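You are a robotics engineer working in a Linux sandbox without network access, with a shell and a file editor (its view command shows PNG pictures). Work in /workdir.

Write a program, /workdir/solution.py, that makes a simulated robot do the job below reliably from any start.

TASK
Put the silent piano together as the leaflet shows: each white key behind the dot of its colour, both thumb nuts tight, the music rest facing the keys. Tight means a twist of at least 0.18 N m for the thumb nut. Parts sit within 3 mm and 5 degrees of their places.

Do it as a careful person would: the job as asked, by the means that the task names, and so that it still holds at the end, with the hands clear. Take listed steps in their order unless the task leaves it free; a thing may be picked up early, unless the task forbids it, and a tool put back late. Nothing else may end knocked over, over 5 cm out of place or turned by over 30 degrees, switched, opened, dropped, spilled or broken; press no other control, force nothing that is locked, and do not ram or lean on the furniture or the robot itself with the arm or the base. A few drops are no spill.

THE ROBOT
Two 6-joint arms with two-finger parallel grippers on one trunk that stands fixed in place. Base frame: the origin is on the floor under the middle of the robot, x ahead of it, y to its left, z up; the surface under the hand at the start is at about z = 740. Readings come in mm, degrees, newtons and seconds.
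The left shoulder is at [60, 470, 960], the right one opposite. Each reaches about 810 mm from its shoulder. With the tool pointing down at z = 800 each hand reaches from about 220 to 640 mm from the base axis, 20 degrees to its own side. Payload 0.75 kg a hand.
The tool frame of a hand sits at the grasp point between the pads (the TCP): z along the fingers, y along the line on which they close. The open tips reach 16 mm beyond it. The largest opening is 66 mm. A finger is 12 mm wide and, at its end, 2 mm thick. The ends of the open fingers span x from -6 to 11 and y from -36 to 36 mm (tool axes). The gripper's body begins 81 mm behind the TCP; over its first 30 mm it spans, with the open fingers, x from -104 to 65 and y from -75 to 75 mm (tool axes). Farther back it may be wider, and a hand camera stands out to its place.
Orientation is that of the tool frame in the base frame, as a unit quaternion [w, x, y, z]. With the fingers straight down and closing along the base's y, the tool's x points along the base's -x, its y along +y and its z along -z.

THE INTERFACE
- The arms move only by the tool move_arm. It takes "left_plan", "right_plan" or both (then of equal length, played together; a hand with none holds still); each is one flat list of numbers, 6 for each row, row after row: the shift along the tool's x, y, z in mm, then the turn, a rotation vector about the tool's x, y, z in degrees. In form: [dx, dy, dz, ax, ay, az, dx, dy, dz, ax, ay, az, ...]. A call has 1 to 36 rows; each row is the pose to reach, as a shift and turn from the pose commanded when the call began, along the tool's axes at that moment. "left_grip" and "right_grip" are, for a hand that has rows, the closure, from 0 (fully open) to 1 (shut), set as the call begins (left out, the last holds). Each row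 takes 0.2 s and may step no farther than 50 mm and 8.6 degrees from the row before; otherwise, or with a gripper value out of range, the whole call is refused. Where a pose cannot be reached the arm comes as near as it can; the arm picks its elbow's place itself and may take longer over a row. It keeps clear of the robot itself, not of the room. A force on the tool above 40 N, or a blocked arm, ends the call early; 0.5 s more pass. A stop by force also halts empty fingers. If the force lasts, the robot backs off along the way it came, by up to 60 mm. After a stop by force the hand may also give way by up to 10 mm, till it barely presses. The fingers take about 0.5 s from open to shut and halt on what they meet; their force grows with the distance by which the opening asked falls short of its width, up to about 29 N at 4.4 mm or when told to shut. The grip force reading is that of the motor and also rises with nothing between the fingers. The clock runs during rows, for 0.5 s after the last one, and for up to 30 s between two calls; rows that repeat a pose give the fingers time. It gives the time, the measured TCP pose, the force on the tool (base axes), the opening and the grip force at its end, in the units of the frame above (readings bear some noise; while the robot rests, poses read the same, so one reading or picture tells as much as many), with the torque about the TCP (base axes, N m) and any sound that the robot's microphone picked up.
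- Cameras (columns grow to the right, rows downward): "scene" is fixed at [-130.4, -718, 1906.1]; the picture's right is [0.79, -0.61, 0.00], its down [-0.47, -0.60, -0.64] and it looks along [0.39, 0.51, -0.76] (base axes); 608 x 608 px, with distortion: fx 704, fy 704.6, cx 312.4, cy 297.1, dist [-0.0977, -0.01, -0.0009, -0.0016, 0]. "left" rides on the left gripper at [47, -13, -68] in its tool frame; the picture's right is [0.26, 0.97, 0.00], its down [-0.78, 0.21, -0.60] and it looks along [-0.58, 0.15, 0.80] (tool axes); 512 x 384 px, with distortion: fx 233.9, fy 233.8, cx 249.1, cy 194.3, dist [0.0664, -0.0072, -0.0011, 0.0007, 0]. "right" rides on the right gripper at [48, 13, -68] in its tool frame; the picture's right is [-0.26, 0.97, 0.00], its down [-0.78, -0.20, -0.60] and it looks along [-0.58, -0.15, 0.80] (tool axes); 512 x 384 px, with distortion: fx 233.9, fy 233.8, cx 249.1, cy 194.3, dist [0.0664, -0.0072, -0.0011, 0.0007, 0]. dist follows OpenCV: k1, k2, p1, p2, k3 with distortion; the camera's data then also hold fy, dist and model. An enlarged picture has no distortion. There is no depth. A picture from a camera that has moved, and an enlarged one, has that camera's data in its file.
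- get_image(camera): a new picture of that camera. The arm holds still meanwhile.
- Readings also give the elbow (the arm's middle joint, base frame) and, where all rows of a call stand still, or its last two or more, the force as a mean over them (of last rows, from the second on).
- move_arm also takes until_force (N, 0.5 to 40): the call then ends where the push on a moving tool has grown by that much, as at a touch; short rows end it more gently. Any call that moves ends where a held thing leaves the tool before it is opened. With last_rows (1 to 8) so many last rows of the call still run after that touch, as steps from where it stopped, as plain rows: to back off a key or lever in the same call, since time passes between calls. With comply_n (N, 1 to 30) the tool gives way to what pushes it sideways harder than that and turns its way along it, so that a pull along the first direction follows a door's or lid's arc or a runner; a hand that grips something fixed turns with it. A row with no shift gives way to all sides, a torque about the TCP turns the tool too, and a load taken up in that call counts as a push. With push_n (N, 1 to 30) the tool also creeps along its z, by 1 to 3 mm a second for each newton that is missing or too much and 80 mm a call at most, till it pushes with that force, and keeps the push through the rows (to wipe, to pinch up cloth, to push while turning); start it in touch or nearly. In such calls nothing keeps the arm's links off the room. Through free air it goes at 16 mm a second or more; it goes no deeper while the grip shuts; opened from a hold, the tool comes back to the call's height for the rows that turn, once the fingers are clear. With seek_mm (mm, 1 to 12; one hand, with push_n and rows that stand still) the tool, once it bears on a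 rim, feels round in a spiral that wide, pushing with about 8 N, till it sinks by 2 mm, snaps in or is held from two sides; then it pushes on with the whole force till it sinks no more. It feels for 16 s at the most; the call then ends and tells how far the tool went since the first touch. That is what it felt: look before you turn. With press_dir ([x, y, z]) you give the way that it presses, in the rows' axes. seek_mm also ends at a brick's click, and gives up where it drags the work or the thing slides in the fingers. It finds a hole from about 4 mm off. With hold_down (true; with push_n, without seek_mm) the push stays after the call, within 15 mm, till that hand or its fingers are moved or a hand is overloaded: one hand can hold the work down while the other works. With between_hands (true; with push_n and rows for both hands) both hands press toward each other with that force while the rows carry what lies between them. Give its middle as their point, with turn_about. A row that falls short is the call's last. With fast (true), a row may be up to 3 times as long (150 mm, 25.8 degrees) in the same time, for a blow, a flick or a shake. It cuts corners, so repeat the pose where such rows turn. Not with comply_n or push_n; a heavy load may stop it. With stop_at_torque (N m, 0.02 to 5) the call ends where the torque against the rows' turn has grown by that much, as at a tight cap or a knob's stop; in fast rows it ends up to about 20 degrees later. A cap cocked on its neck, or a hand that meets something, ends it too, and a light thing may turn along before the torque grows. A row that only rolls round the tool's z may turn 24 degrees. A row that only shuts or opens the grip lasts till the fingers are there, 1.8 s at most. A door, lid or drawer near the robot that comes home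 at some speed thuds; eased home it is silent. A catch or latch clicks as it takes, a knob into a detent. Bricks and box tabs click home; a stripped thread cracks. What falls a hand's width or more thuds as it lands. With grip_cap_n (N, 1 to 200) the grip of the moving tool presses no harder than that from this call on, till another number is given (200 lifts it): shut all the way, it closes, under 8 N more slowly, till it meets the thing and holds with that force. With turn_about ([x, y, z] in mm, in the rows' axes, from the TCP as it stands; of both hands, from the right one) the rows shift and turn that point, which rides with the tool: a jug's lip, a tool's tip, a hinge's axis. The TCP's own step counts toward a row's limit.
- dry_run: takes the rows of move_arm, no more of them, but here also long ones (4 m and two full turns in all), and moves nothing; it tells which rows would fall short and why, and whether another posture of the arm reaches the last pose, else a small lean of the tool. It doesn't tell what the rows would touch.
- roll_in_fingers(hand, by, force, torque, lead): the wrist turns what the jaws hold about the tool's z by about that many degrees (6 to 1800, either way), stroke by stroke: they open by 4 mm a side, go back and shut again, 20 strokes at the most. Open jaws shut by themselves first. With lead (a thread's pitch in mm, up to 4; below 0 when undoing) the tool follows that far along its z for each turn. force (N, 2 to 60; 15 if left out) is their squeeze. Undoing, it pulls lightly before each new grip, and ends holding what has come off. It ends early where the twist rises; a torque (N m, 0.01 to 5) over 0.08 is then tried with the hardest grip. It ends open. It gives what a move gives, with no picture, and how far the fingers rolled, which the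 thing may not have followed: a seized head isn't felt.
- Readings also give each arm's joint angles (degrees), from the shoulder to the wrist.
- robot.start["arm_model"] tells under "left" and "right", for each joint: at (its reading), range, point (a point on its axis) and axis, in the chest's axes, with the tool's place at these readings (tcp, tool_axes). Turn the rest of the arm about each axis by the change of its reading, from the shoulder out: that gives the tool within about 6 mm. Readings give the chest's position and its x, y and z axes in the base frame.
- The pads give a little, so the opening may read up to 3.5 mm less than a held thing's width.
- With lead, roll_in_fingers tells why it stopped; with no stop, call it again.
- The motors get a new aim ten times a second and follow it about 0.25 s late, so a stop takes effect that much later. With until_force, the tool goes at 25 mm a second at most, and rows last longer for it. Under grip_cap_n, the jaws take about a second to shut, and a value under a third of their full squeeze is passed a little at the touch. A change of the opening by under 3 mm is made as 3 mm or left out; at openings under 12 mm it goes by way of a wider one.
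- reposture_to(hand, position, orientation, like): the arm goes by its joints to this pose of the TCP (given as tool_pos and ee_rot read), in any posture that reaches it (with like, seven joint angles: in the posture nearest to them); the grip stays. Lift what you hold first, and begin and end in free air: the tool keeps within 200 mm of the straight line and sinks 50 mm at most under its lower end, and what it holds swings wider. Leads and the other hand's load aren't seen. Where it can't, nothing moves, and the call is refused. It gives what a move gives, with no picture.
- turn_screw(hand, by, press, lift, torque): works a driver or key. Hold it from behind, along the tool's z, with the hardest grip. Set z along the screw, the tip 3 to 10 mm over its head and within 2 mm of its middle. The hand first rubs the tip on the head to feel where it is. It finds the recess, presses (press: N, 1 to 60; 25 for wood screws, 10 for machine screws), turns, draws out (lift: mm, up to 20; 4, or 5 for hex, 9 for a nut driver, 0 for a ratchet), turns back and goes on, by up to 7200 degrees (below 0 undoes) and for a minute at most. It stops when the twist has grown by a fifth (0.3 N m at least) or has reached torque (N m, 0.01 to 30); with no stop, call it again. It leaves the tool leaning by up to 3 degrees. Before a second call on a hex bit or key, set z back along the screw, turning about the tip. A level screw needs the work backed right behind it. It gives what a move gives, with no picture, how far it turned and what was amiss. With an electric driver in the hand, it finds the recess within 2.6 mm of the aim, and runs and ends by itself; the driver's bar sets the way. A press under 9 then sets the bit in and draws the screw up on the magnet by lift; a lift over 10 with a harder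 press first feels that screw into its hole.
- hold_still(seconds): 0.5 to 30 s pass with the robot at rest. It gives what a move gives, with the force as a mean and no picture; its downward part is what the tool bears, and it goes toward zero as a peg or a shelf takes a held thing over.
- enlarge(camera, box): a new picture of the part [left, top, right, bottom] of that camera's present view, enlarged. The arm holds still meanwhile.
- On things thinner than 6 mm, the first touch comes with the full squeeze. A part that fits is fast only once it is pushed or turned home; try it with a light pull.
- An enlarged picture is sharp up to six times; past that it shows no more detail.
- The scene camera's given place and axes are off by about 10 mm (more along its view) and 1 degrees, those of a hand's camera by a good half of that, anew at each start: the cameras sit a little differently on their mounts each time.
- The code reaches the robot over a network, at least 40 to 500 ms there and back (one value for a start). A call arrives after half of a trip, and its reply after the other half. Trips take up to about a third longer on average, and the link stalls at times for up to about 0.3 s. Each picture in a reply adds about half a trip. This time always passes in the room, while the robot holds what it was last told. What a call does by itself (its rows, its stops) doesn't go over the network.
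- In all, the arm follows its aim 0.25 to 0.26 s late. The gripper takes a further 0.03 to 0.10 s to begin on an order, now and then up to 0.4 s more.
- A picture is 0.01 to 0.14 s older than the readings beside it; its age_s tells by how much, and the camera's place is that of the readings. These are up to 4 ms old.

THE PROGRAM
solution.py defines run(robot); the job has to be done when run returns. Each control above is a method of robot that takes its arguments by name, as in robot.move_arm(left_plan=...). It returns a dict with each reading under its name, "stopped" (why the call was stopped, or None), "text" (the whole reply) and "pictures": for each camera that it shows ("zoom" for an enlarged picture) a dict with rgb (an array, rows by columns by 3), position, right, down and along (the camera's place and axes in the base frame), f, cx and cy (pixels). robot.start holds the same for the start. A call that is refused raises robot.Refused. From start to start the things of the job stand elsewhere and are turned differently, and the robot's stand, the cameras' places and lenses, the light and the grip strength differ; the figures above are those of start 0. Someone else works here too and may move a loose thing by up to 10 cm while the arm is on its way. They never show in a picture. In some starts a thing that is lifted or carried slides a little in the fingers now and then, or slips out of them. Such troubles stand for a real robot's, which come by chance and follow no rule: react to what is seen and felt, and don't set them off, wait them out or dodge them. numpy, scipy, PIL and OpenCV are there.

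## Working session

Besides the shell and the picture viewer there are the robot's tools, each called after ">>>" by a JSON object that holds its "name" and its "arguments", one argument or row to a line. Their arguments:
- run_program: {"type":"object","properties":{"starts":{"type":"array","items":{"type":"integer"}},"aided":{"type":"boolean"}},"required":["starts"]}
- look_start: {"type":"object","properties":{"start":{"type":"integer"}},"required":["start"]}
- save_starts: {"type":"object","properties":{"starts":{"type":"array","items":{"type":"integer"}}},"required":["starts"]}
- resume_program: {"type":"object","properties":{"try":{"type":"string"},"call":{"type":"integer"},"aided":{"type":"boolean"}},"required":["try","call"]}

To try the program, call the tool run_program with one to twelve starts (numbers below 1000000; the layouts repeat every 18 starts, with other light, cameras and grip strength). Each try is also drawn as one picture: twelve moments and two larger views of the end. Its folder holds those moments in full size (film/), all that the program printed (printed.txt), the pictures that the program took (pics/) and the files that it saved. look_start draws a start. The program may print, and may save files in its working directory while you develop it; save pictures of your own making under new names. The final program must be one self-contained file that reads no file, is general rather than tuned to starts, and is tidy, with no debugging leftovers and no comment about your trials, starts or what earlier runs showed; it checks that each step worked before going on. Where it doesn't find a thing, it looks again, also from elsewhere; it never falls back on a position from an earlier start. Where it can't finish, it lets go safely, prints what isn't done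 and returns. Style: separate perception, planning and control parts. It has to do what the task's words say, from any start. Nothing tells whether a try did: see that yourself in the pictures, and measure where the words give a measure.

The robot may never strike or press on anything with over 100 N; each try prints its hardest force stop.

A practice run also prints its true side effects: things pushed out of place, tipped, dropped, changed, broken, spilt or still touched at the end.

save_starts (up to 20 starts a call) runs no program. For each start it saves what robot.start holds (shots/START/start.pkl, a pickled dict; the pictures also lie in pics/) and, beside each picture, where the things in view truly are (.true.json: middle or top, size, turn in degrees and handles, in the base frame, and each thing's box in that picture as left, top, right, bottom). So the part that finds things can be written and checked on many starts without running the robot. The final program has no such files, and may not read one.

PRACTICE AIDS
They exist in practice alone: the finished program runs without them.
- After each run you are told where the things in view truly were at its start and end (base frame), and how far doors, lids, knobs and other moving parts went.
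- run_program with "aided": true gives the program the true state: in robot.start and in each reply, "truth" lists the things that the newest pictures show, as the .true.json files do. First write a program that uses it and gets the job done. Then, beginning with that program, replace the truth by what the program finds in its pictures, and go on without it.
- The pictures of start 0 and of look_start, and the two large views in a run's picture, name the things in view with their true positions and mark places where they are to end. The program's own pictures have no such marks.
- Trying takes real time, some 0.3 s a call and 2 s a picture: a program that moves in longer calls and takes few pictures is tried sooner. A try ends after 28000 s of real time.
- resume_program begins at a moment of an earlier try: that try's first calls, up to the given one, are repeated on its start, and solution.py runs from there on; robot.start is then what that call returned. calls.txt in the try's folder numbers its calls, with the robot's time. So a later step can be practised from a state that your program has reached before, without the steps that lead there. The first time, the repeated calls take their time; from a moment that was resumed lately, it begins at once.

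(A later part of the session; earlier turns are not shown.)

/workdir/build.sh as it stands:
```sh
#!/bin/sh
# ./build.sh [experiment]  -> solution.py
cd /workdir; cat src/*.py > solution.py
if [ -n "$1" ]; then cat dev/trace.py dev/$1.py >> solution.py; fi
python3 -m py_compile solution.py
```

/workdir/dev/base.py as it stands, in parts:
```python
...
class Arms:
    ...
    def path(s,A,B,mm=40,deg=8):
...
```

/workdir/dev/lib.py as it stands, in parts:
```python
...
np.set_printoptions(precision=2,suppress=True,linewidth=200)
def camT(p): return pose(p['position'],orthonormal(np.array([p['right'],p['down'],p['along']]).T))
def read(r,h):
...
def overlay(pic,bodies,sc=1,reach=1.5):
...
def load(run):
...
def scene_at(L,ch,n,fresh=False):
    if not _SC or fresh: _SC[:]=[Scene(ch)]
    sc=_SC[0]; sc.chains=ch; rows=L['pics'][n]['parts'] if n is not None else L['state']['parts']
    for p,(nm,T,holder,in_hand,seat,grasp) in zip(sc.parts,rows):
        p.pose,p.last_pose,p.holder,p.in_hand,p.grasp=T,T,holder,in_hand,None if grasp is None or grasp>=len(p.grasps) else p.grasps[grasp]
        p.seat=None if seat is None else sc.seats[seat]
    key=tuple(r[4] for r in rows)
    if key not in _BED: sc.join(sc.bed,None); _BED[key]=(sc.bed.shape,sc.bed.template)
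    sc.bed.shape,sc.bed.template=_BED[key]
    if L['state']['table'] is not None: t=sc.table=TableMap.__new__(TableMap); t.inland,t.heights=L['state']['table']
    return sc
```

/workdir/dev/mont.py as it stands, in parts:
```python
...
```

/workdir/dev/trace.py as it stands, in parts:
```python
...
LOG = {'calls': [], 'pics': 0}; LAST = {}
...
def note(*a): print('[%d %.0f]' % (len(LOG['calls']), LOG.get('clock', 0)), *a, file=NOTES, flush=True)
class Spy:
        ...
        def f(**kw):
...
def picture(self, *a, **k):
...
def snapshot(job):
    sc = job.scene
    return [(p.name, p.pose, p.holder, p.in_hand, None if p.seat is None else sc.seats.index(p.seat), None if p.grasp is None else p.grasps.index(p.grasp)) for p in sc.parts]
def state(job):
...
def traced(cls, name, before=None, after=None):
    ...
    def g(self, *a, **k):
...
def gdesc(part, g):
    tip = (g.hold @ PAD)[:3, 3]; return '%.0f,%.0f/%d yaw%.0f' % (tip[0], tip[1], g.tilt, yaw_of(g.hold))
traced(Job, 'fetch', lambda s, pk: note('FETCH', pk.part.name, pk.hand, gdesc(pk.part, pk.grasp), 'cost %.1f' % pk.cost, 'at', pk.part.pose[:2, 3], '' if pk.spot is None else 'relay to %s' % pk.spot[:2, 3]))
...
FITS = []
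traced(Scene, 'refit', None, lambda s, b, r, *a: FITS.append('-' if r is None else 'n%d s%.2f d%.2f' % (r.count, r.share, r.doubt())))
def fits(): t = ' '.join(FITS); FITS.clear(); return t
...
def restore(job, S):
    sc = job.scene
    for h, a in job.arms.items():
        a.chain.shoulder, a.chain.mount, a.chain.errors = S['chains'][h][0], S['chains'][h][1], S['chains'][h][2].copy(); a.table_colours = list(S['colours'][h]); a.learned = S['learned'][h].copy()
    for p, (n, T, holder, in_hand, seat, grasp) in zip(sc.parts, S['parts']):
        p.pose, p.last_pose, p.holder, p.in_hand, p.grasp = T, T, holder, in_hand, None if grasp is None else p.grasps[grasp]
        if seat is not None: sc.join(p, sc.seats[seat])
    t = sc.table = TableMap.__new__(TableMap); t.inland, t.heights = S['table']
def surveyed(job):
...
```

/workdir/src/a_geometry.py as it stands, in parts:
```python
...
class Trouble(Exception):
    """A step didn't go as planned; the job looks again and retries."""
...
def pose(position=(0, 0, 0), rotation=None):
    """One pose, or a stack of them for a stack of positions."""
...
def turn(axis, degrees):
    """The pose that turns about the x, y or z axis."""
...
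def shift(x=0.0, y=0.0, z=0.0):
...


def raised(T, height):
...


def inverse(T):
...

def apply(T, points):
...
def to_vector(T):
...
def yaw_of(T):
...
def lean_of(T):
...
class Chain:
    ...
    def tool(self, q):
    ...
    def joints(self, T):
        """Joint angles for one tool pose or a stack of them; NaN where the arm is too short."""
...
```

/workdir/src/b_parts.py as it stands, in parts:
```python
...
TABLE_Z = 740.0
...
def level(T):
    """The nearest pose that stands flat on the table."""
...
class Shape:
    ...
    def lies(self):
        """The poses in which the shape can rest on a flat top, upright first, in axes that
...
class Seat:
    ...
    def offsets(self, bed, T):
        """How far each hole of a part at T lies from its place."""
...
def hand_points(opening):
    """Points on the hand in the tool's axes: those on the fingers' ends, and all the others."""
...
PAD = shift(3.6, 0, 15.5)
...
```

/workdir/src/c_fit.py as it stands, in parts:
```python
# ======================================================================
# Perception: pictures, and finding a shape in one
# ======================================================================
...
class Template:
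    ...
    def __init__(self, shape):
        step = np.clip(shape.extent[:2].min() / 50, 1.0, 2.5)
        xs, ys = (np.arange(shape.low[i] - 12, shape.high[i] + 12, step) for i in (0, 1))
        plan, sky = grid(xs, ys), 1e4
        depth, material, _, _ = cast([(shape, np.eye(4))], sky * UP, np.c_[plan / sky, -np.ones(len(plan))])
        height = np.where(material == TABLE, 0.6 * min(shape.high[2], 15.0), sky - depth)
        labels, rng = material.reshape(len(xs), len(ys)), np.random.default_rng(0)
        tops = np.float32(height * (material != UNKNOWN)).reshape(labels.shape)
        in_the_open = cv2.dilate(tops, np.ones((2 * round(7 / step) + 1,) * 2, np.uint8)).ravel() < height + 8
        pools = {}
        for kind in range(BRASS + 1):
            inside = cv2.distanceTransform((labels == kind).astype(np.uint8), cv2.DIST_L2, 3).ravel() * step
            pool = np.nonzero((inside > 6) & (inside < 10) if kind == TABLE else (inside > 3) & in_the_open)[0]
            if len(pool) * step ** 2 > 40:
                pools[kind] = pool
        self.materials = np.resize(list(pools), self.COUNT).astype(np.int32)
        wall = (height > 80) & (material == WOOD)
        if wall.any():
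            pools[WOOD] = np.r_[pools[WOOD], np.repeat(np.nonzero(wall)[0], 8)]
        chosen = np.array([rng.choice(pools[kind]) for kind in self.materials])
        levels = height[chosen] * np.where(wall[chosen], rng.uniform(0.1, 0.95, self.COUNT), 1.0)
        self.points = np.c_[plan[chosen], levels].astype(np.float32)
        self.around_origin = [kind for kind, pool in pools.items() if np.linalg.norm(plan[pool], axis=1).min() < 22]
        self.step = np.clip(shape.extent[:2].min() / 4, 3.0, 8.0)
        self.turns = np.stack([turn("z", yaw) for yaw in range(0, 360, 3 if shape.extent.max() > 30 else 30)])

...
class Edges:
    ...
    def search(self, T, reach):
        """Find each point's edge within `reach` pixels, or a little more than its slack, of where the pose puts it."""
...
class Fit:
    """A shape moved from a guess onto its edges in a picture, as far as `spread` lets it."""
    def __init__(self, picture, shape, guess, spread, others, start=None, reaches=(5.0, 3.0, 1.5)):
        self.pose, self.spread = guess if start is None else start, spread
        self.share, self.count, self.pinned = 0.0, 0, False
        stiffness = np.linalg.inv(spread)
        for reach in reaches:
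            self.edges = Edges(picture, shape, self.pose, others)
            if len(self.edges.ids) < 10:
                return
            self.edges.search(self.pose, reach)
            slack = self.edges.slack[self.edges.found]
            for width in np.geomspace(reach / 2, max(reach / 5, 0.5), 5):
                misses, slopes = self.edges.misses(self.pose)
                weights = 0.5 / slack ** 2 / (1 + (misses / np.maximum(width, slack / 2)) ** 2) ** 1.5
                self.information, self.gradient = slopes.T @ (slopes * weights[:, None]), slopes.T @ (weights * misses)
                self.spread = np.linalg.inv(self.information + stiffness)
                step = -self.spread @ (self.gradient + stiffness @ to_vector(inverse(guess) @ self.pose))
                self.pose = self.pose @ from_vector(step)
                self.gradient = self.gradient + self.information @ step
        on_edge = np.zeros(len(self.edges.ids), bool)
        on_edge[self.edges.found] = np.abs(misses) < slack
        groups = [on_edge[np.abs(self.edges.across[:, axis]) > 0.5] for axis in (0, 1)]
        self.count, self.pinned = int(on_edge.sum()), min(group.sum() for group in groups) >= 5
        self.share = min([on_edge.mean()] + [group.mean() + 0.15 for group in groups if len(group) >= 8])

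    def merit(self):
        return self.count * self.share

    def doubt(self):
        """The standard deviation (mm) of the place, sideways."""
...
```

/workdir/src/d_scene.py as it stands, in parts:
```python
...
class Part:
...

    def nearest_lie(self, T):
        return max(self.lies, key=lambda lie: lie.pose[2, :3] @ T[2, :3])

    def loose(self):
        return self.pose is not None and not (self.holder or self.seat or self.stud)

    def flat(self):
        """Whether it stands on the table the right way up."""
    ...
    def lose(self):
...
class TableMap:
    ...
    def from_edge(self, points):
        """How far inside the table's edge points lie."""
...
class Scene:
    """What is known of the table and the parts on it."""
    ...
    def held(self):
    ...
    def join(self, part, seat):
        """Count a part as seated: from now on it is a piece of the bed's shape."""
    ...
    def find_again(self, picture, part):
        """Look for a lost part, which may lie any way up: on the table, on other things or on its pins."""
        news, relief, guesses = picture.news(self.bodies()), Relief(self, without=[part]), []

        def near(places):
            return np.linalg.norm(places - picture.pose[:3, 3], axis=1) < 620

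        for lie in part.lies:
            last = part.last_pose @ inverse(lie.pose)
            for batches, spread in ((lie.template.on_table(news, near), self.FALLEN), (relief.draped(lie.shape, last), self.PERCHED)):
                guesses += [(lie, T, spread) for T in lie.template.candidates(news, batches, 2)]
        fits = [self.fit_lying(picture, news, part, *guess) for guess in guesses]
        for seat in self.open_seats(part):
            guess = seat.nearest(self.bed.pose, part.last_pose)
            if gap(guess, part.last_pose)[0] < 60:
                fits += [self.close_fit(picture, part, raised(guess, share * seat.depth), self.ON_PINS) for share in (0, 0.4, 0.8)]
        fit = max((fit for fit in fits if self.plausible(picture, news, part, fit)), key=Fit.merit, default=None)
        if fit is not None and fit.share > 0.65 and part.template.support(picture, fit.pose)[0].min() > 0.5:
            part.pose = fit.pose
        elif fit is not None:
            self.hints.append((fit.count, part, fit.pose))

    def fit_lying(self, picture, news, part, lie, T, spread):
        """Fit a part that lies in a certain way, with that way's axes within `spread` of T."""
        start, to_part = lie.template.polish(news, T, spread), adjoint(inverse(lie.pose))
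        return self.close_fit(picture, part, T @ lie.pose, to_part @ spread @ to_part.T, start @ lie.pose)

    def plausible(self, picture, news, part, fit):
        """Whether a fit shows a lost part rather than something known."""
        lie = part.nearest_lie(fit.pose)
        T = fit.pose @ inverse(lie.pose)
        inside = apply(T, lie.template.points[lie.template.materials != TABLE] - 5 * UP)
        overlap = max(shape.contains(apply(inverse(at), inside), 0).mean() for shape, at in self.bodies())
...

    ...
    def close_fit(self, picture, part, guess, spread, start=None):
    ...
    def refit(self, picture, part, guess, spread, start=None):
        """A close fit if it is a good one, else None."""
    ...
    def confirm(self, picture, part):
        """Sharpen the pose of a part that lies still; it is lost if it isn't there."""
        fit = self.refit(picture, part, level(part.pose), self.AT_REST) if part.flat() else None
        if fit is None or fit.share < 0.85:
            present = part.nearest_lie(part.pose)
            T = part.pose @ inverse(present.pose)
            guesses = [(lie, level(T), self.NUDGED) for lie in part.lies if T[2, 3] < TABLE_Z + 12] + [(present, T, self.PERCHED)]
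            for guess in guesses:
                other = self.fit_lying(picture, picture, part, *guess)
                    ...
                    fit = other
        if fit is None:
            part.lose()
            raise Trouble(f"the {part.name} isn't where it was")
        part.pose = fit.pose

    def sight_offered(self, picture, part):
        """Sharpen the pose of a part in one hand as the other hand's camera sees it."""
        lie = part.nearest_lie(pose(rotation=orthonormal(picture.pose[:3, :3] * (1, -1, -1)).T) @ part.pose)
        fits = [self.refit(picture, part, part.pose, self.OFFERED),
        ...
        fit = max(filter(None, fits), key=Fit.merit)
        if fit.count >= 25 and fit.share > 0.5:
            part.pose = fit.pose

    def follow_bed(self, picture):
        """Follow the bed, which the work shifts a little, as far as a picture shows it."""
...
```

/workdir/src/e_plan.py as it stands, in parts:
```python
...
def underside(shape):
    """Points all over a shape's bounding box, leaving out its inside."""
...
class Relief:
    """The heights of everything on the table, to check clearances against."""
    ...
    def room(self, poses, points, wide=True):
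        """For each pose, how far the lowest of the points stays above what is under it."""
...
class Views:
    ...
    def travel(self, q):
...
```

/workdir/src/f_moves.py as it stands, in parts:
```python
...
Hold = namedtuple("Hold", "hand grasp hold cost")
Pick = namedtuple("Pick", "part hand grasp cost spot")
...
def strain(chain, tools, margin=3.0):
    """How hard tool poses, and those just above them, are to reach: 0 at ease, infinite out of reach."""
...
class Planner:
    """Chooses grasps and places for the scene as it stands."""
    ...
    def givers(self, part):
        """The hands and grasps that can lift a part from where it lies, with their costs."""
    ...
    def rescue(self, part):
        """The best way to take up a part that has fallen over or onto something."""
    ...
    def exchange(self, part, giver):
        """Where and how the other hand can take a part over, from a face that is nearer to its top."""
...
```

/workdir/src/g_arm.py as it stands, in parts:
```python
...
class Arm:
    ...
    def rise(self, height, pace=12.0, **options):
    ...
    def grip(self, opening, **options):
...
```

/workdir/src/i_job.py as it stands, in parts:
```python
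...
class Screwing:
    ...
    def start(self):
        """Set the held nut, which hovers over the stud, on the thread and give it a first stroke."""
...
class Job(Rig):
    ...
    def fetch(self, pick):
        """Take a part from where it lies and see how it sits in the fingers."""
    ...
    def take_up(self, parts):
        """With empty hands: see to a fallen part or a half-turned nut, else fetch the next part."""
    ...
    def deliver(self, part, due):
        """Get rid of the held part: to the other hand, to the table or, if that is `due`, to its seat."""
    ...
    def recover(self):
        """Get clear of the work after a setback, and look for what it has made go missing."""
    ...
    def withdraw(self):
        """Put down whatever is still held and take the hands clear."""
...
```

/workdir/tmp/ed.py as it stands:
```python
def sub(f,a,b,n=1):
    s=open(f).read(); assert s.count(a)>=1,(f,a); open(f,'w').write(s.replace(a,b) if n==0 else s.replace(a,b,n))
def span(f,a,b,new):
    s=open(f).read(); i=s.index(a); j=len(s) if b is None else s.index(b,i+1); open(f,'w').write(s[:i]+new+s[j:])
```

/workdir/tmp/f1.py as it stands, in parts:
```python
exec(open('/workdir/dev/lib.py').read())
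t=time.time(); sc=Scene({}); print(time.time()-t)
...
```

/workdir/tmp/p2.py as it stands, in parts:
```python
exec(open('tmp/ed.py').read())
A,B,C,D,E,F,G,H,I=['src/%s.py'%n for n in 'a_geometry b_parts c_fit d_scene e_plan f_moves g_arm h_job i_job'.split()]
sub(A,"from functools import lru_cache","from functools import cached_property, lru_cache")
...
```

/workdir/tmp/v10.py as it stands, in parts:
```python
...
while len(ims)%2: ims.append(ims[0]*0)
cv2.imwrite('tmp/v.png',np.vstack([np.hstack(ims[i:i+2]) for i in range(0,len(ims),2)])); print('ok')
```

```bash
cd /workdir; cat > tmp/p3.py <<'EOF'
exec(open('tmp/ed.py').read())
A,B,C,D,E,F,G,H,I=['src/%s.py'%n for n in 'a_geometry b_parts c_fit d_scene e_plan f_moves g_arm h_job i_job'.split()]
sub(C,"> 30 else 30)])","> 30 else 360)])")
span(D,"    def nearest_lie(","    def loose(",'''    def nearest_lie(self, up):
        """The way of lying that comes nearest to having this direction of the part up."""
        return max(self.lies, key=lambda lie: lie.pose[2, :3] @ up)

''')
sub(D,"part.nearest_lie(fit.pose)","part.nearest_lie(fit.pose[2, :3])")
sub(D,"part.nearest_lie(part.pose)","part.nearest_lie(part.pose[2, :3])")
span(D,"        lie = part.nearest_lie(pose(rotation","        if fit.count >= 25 and fit.share > 0.5:\n            part.pose = fit.pose\n\n    def follow",'''        lie = part.nearest_lie(apply(inverse(part.pose), picture.pose[:3, 3]) * (part.shape.extent < 60))
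        fit = max(self.close_fit(picture, part, part.pose, self.OFFERED),
                  self.fit_lying(picture, picture, part, lie, part.pose @ inverse(lie.pose), self.OFFERED), key=Fit.merit)
''')
sub(D," * (part.shape.extent < 60))",")")
T='dev/trace.py'
sub(T,"p.grasps.index(p.grasp)) for p in sc.parts]","p.grasps.index(p.grasp), p.last_pose) for p in sc.parts]")
sub(T,"(n, T, holder, in_hand, seat, grasp) in zip","(n, T, holder, in_hand, seat, grasp, *_) in zip")
sub(T,"return '%.0f,%.0f/%d yaw%.0f' % (tip[0], tip[1], g.tilt, yaw_of(g.hold))","return '%.0f,%.0f,%.0f/%d yaw%.0f' % (*tip, g.tilt, yaw_of(g.hold)) + (' rescue%s' % g.outward.round() if g.rescue else '')")
sub(T,"traced(Scene, 'refit', None, lambda s, b, r, *a: FITS.append('-' if r is None else 'n%d s%.2f d%.2f' % (r.count, r.share, r.doubt())))","traced(Scene, 'close_fit', None, lambda s, b, r, *a: FITS.append('%d/%.2f' % (r.count, r.share)))")
open(T,'a').write('''traced(Scene, 'find_again', None, lambda s, b, r, pic, p: note('  find_again', p.name, 'pic', pic.number, None if p.pose is None else (p.pose[:3, 3].round(), p.pose[2, :3]), fits()))
traced(Scene, 'sight_offered', lambda s, pic, p: p.pose, lambda s, b, r, pic, p: note('  offered pic', pic.number, to_vector(inverse(b) @ p.pose), fits()))
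traced(Job, 'hand_over', lambda s, p: note('HAND OVER', p.name), lambda s, b, r, p: note('  handed', p.holder, gdesc(p, p.grasp), p.pose[:3, 3], [a.q.round() for a in s.arms.values()]))
traced(Screwing, 'feel', None, lambda s, b, r: note('  feel', r, '' if s.idle_torques is None else r - s.idle_torques))
traced(Job, 'lower', None, lambda s, b, r, arm, p, d: note('  lowered', d.seat.offsets(s.scene.bed.pose, p.pose).ravel()))
traced(Arm, 'sweep', lambda s, tools, **k: note('  RUB') if len(tools) == 12 and not k else None)
''')
sub('dev/lib.py',"(nm,T,holder,in_hand,seat,grasp) in zip","(nm,T,holder,in_hand,seat,grasp,*last) in zip")
sub('dev/lib.py',"=T,T,holder,in_hand,","=T,last[0] if last else T,holder,in_hand,")
EOF
python3 tmp/p3.py; cat > tmp/f2.py <<'EOF'
exec(open('/workdir/dev/lib.py').read())
L,ch,pic=load('runs/014_start2'); sc=scene_at(L,ch,94); P=sc.held(); k=sc.parts.index(P)
r=L['calls'][278][2]; last=read(r,'right')@P.in_hand; print(r['stopped'],last[:3,3])
ims=[]
for n in range(95,101):
    sc=scene_at(L,ch,n); P=sc.parts[k]; P.pose=None; P.last_pose=last; p=pic(n); t=time.time(); F=[]
    cf=Scene.close_fit
    def spy(s,*a): f=cf(s,*a); F.append(f); return f
    Scene.close_fit=spy; sc.hints=[]; sc.find_again(p,P); Scene.close_fit=cf
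    print(n,'%.1fs'%(time.time()-t),None if P.pose is None else (P.pose[:3,3],P.pose[2,:3],round(yaw_of(P.pose))),len(sc.hints),' '.join('%d/%.2f'%(f.count,f.share) for f in F))
    T=P.pose if P.pose is not None else sc.hints[0][2] if sc.hints else None
    ims.append(overlay(p,[(P.shape,T)]) if T is not None else overlay(p,[]))
cv2.imwrite('tmp/v.png',np.vstack([np.hstack(ims[i:i+3]) for i in (0,3)]))
EOF
python3 tmp/f2.py | cut -c1-330
```

```text
stopped in row 20 (right hand): the held thing left the tool; the commanded pose is now the measured one [321.49 -19.31 791.8 ]
95 5.0s (array([349.01, -59.76, 769.23]), array([0.01, 0.1 , 1.  ]), -169) 0 43/0.44 25/0.15 142/0.80 108/0.39 36/0.48 53/0.65 52/0.15 97/0.24 53/0.39 61/0.41 105/0.62 82/0.15 19/0.51 29/0.52 42/0.15 32/0.15
96 4.9s (array([349.4 , -60.19, 769.46]), array([0.01, 0.11, 0.99]), -169) 0 36/0.34 27/0.15 122/0.79 87/0.15 14/0.74 15/0.65 55/0.61 77/0.15 58/0.48 52/0.15 103/0.75 85/0.15 23/0.72 14/0.93 66/0.51 31/0.15
97 4.4s (array([348.56, -57.93, 770.94]), array([-0.01,  0.09,  1.  ]), -168) 0 11/0.31 4/0.10 71/0.79 48/0.44 8/0.33 0/0.00 45/0.59 25/0.15 29/0.33 3/0.04 72/0.64 31/0.15 8/0.53 12/0.13 45/0.62 19/0.15
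98 4.8s (array([347.72, -58.43, 769.45]), array([0.  , 0.12, 0.99]), -167) 0 61/0.68 55/0.39 115/0.85 67/0.62 76/0.55 33/0.15 78/0.49 47/0.38 73/0.60 70/0.15 111/0.78 90/0.15 45/0.90 39/0.15 67/0.61 40/0.15
99 4.6s (array([348.72, -60.97, 792.96]), array([ 0.  ,  0.04, -1.  ]), 14) 0 70/0.57 62/0.15 120/0.59 100/0.15 65/0.39 71/0.60 82/0.57 75/0.15 87/0.67 76/0.15 129/0.79 77/0.15 38/0.40 33/0.15 63/0.29 55/0.15
100 3.0s None 0 13/0.22 8/0.35 14/0.52
```

View /workdir/tmp/v.png

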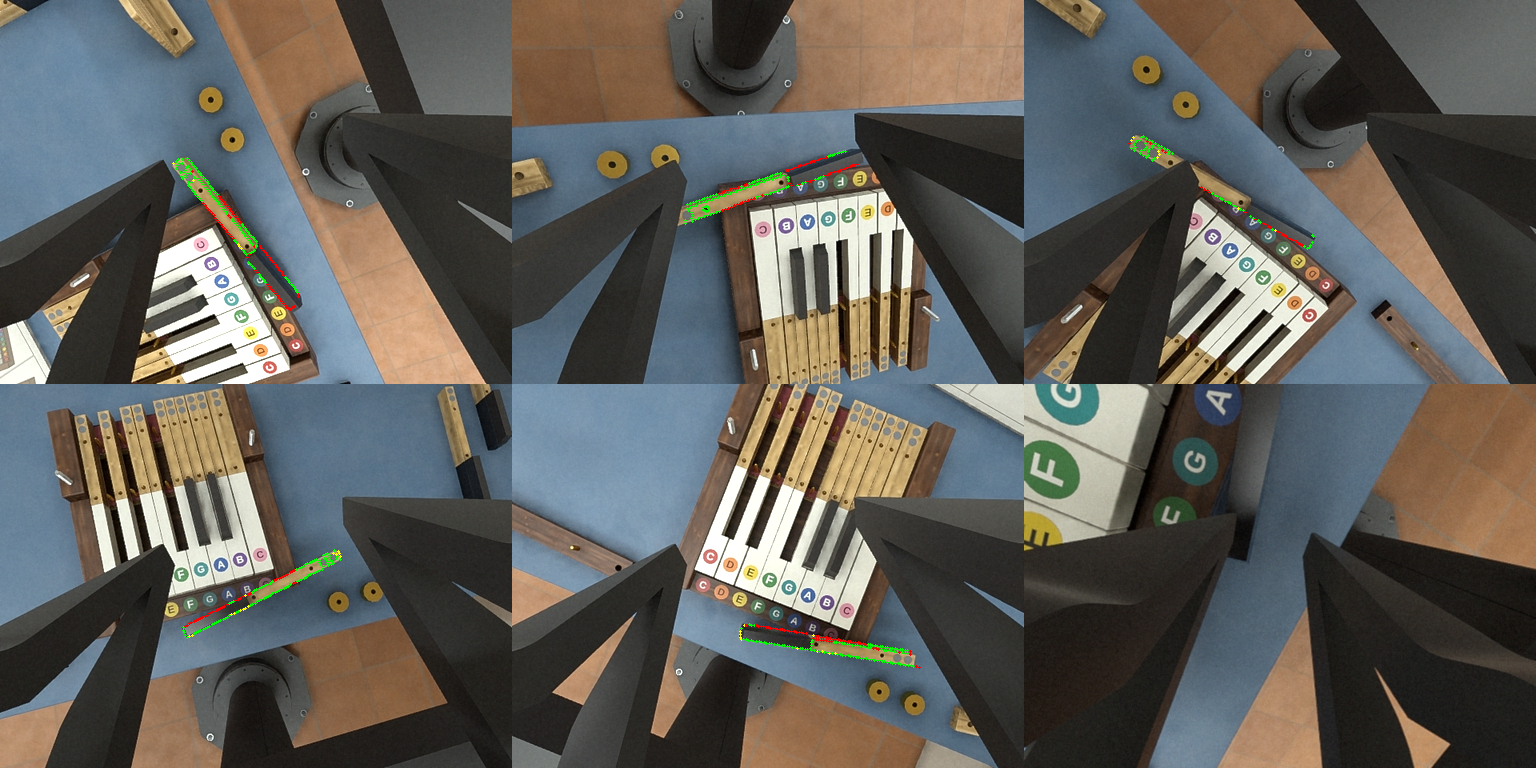

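```bash
cd /workdir; cat > tmp/p4.py <<'EOF'
exec(open('tmp/ed.py').read())
A,B,C,D,E,F,G,H,I=['src/%s.py'%n for n in 'a_geometry b_parts c_fit d_scene e_plan f_moves g_arm h_job i_job'.split()]
sub(C,"self.share, self.count, self.pinned = 0.0, 0, False","self.share, self.count, self.pinned, self.prior = 0.0, 0, False, 1.0")
sub(C,"return self.count * self.share\n","return self.count * self.share * self.prior\n")
sub(D,"""        fits = [self.fit_lying(picture, news, part, *guess) for guess in guesses]
""","""        fits = [self.fit_lying(picture, news, part, *guess) for guess in guesses]
        fits = [fit for fit in fits if self.plausible(picture, news, part, fit)]
        if fits:
            fits += self.fits_any_way_up(picture, news, part, max(fits, key=Fit.merit).pose)
""")
sub(D,"""        return self.close_fit(picture, part, T @ lie.pose, to_part @ spread @ to_part.T, start @ lie.pose)
""","""        fit = self.close_fit(picture, part, T @ lie.pose, to_part @ spread @ to_part.T, start @ lie.pose)
        fit.prior = (1.0 if lie is part.lies[0] else 0.87) * (0.92 if spread is self.PERCHED else 1.0)
        return fit

    def fits_any_way_up(self, picture, news, part, T):
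        \"\"\"Fits of a part in all its ways of lying, at about the place that the pose T gives it.\"\"\"
        axes = T @ inverse(part.nearest_lie(T[2, :3]).pose)
        places = [(axes, self.PERCHED)] + [(level(axes), self.NUDGED)] * int(axes[2, 3] < TABLE_Z + 12)
        return [self.fit_lying(picture, news, part, lie, *place) for lie in part.lies for place in places]
""")
span(D,"""        fit = self.refit(picture, part, level(part.pose), self.AT_REST) if part.flat() else None""","        if fit is None:\n            part.lose()",'''        fit = self.refit(picture, part, level(part.pose), self.AT_REST) if part.flat() else None
        if fit is None or fit.share < 0.85:
            others = self.fits_any_way_up(picture, picture, part, part.pose) + [self.close_fit(picture, part, part.pose, self.AT_REST)]
            others = [other for other in others if other.share > 0.55 and other.merit() > (1.1 * fit.merit() if fit else 18)]
            fit = max(others, key=Fit.merit, default=fit)
''')
EOF
python3 tmp/p4.py; python3 tmp/f2.py | cut -c1-130
cat > tmp/mk.py <<'EOF'
exec(open('/workdir/dev/lib.py').read())
for f in sys.argv[1:]:
    if not os.path.exists(f+'/log.pkl'): continue
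    L=pickle.load(open(f+'/log.pkl','rb')); S=L.get('surveyed')
    if S is None: continue
    S=S[1] if isinstance(S,tuple) else S
    key='/workdir/cache/%s.pkl' % '_'.join('%.1f' % v for v in L['start']['pictures']['scene']['position']); pickle.dump(S,open(key,'wb')); print(f,key)
EOF
python3 tmp/mk.py runs/014_start*; ls cache
cat > dev/e10.py <<'EOF'
def drop(job, part, mode, rng):
    sc = job.scene; planner = Planner(sc)
    giver = min((g for g in planner.givers(part) if g.grasp.exact), key=lambda g: g.cost)
    job.fetch(Pick(part, giver.hand, giver.grasp, 0, None)); arm = job.arms[part.holder]; relief = Relief(sc); axes = part.lies[0].pose
    for _ in range(600):
        if mode == 'bed': T = shift(*(sc.bed.pose[:2, 3] + rng.uniform(-150, 150, 2)), TABLE_Z) @ turn('z', rng.uniform(0, 360)) @ axes
        else: T = shift(*rng.uniform(-25, 25, 2)) @ part.last_pose @ inverse(axes) @ turn('z', rng.uniform(-10, 10)) @ turn('x', mode * (1 if part.kind == 'rest' else rng.choice([-1, 1]))) @ axes
        pts = np.concatenate([apply(inverse(part.in_hand), np.concatenate(hand_points(40))), underside(part.shape)])
        T = raised(T, 20 - relief.room(T, pts)); tool = T @ inverse(part.in_hand)
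        if np.isfinite(strain(arm.chain, tool)) and sc.table.from_edge(apply(T, part.shape.middle)) > 70 and T[2, 3] < TABLE_Z + 100: break
    else: raise Trouble('no drop pose')
    job.travel(arm, arm.chain.joints(tool)); note('DROP', part.name, mode, T[:3, 3])
    part.pose = arm.tool() @ part.in_hand; part.lose(); arm.grip(50.0); arm.rise(25.0)
def put_right(job, part):
    sc = job.scene; seen = []
    for k in range(7):
        try:
            if part.pose is None: job.search(most=5)
            if part.pose is None: return 'not found %s' % seen
            if sc.held() is None:
                seen.append((round(part.pose[2, 3] - TABLE_Z), round(lean_of(part.pose))))
                if all(p.flat() for p in sc.parts if p.loose()): return 'ok %s' % seen
                job.take_up([])
            while sc.held(): job.deliver(sc.held(), False)
        except Trouble as e:
            note('TROUBLE', e); seen.append(str(e)[-28:])
            with suppress(Trouble): job.recover()
    return 'FAILED %s' % seen
def main(job):
    surveyed(job); sc = job.scene; rng = np.random.default_rng(int(abs(job.robot.start['pictures']['scene']['position'][0]) * 10))
    pick = lambda kind: (lambda ps: ps[rng.integers(len(ps))])([p for p in sc.parts if p.kind == kind and p.pose is not None])
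    trials = [('black', 50), [('white', 'bed'), ('black', 'bed'), ('rail', 'bed')][rng.integers(3)], [('white', 62), ('rest', -30), ('rail', 65), ('nut', 'bed')][rng.integers(4)]]
    for kind, mode in trials:
        if LOG.get('clock', 0) > 420 or sc.held(): break
        part = pick(kind)
        try: drop(job, part, mode, rng)
        except Trouble as e:
            print(kind, mode, 'no drop', e)
            with suppress(Trouble): job.recover()
        t = LOG['clock']; r = put_right(job, part); print(part.name, mode, r, '%.0f s' % (LOG['clock'] - t)); note('RESULT', r)
    job.withdraw()
EOF
./build.sh e10; cat > tmp/f3.py <<'EOF'
exec(open('/workdir/dev/lib.py').read())
L,ch,pic=load('runs/014_start2'); sc=scene_at(L,ch,60)
rng=np.random.default_rng(0)
for kind in ('black','white','rail','rest'):
    P=[p for p in sc.parts if p.kind==kind and p.loose()][0]; T0=P.pose
    for lie in P.lies[1:]:
        P.pose=level(T0@inverse(P.lies[0].pose))@lie.pose; t=time.time(); pl=Planner(sc)
        try:
            pk=pl.rescue(P); e=pl.exchange(P,Hold(pk.hand,pk.grasp,pk.grasp.hold,0)); d=lambda g:((g.hold@PAD)[:3,3].round(),g.tilt,g.quarter_turns)
            print(kind,lie.pose[2,:3].round(1),pk.hand,d(pk.grasp),'%.1f'%pk.cost,'->',d(e.grasp),e.pose[:3,3].round(),e.pose[2,:3].round(1),ch[pk.hand].joints(e.pose@pk.grasp.hold).round(),ch[e.hand].joints(e.pose@e.grasp.hold).round(),'%.1fs'%(time.time()-t))
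        except Trouble as x: print(kind,lie.pose[2,:3].round(1),x,len(pl.givers(P)),'%.1fs'%(time.time()-t))
    P.pose=T0
EOF
python3 tmp/f3.py | cut -c1-290 | sed 's/array//g; s/  */ /g'
```

```text
stopped in row 20 (right hand): the held thing left the tool; the commanded pose is now the measured one [321.49 -19.31 791.8 ]
95 4.1s (array([349.01, -59.76, 769.23]), array([0.01, 0.1 , 1.  ]), -169) 0 43/0.44 25/0.15 142/0.80 108/0.39 36/0.48 53/0.65 52/
96 4.5s (array([349.35, -60.07, 769.78]), array([0.  , 0.1 , 0.99]), -169) 0 36/0.34 27/0.15 122/0.79 87/0.15 14/0.74 15/0.65 55/0
97 4.8s (array([348.4 , -58.01, 771.32]), array([-0.01,  0.07,  1.  ]), -168) 0 11/0.31 4/0.10 71/0.79 48/0.44 8/0.33 0/0.00 45/0.
98 4.0s (array([347.72, -58.43, 769.45]), array([0.  , 0.12, 0.99]), -167) 0 61/0.68 55/0.39 115/0.85 67/0.62 76/0.55 33/0.15 78/0
99 3.9s (array([348.99, -60.45, 794.39]), array([-0.  ,  0.03, -1.  ]), 14) 0 70/0.57 62/0.15 120/0.59 100/0.15 65/0.39 71/0.60 82
100 2.4s None 0 13/0.22 8/0.35 14/0.52
runs/014_start1 /workdir/cache/-471.6_789.1_1972.4.pkl
runs/014_start11 /workdir/cache/219.7_-613.6_1732.2.pkl
runs/014_start2 /workdir/cache/135.6_805.2_1543.6.pkl
runs/014_start4 /workdir/cache/-8.6_-733.9_1598.0.pkl
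runs/014_start5 /workdir/cache/310.2_663.7_1554.3.pkl
runs/014_start7 /workdir/cache/214.1_1159.8_1824.9.pkl
runs/014_start9 /workdir/cache/-197.6_-737.3_1871.2.pkl
-127.2_573.8_1977.4.pkl
-130.4_-718.0_1906.1.pkl
-197.6_-737.3_1871.2.pkl
-471.6_789.1_1972.4.pkl
-8.6_-733.9_1598.0.pkl
135.6_805.2_1543.6.pkl
214.1_1159.8_1824.9.pkl
219.7_-613.6_1732.2.pkl
310.2_663.7_1554.3.pkl
black [ 1. -0. 0.] right (([-1., 22., 8.]), 18, 1) 0.7 -> (([ 0., 92., 5.]), 18, 0) [ 287. -111. 840.] [0.7 0. 0.7] [ 43. 16. 129. 98. 29. 124.] [-49. 43. 77. -60. 40. -19.] 1.2s
black [ 0. -0.1 -1. ] right (([ 0., -62., 11.]), 18, 2) 0.9 -> (([ 0., 22., 5.]), 18, 0) [ 293. -110. 880.] [-1. 0. 0.] [ 25. 43. 106. 97. 86. -60.] [ -52. 50. 89. -118. 70. 56.] 1.7s
black [-1. -0. -0.] right (([ 1., 22., 8.]), 18, 1) 0.7 -> (([ 0., 92., 5.]), 18, 0) [ 393. -111. 840.] [-0.5 0. 0.9] [ 30. 29. 117. 98. 50. -40.] [-62. 34. 86. -19. 29. 148.] 1.0s
white [1. 0. 0.] left (([ 1., -65., 8.]), 18, 1) 0.7 -> (([ 0., 20., 5.]), 18, 0) [ 329. -114. 840.] [0.7 0. 0.7] [-49. 48. 67. -54. 43. -26.] [ 38. 14. 132. 96. 32. 122.] 1.0s
white [-0. -0. -1.] left (([ -0., -65., 10.]), 18, 2) 0.9 -> (([ 0., 20., 5.]), 18, 0) [278. 110. 880.] [ 1. 0. -0.] [-24. 42. 109. -97. 89. 63.] [ 54. 49. 91. 121. 67. -56.] 1.5s
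white [-1. -0. 0.] left (([ -1., -65., 8.]), 18, 1) 0.7 -> (([ 0., 20., 5.]), 18, 0) [ 351. -114. 840.] [-0.5 0. 0.9] [ -58. 37. 99. -116. 32. -124.] [ 34. 24. 106. 48. 46. 18.] 1.1s
rail [-0. -1. 0.] left (([-88., -3., 7.]), 18, 1) 0.7 -> (([-25., 0., 5.]), 18, 0) [ 340. -110. 840.] [ 0. -0.7 0.7] [-45. 50. 62. -53. 47. -26.] [ 36. 21. 120. 86. 34. 131.] 1.0s
rail [ 0. -0.7 -0.8] left (([-88., -2., 7.]), 0, 1) 2.1 -> (([-25., 0., 5.]), 18, 0) [340. 0. 840.] [ 0. -0.9 0.5] [-45. 33. 86. -22. 37. -49.] [ 44. 34. 105. 106. 40. 125.] 1.0s
rail [-0. -0. -1.] left (([-88., 0., 9.]), 18, 2) 0.9 -> (([-25., 0., 5.]), 18, 0) [340. 110. 880.] [ 0. -1. -0.] [ -18. 41. 111. -109. 83. 65.] [ 50. 52. 84. 130. 58. 123.] 1.7s
rail [-0. 0.7 -0.8] left (([-25., 2., 7.]), 0, 1) 2.1 -> (([-88., 0., 5.]), 18, 0) [390. 0. 840.] [0. 0.5 0.9] [-37. 41. 89. -76. 61. 33.] [ 71. 30. 94. -36. 30. -55.] 1.0s
rail [-0. 1. -0.] left (([-88., 3., 7.]), 18, 1) 0.7 -> (([-25., 0., 5.]), 18, 0) [ 390. -110. 840.] [0. 0.5 0.9] [ -55. 36. 100. -113. 34. -125.] [ 36. 25. 103. 47. 46. 21.] 1.3s
rest [ 0. -1. -0.] right (([-62., -1., 5.]), 18, 1) 0.6 -> (([ 0., 13., 67.]), 15, 0) [ 342. -117. 844.] [ 0. -0.5 0.9] [ 33. 17. 140. 112. 50. 104.] [-68. 34. 76. 21. 44. 76.] 1.4s
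rest [-0. 1. -0.3] no hand can take up the fallen music rest 0 0.0s
```

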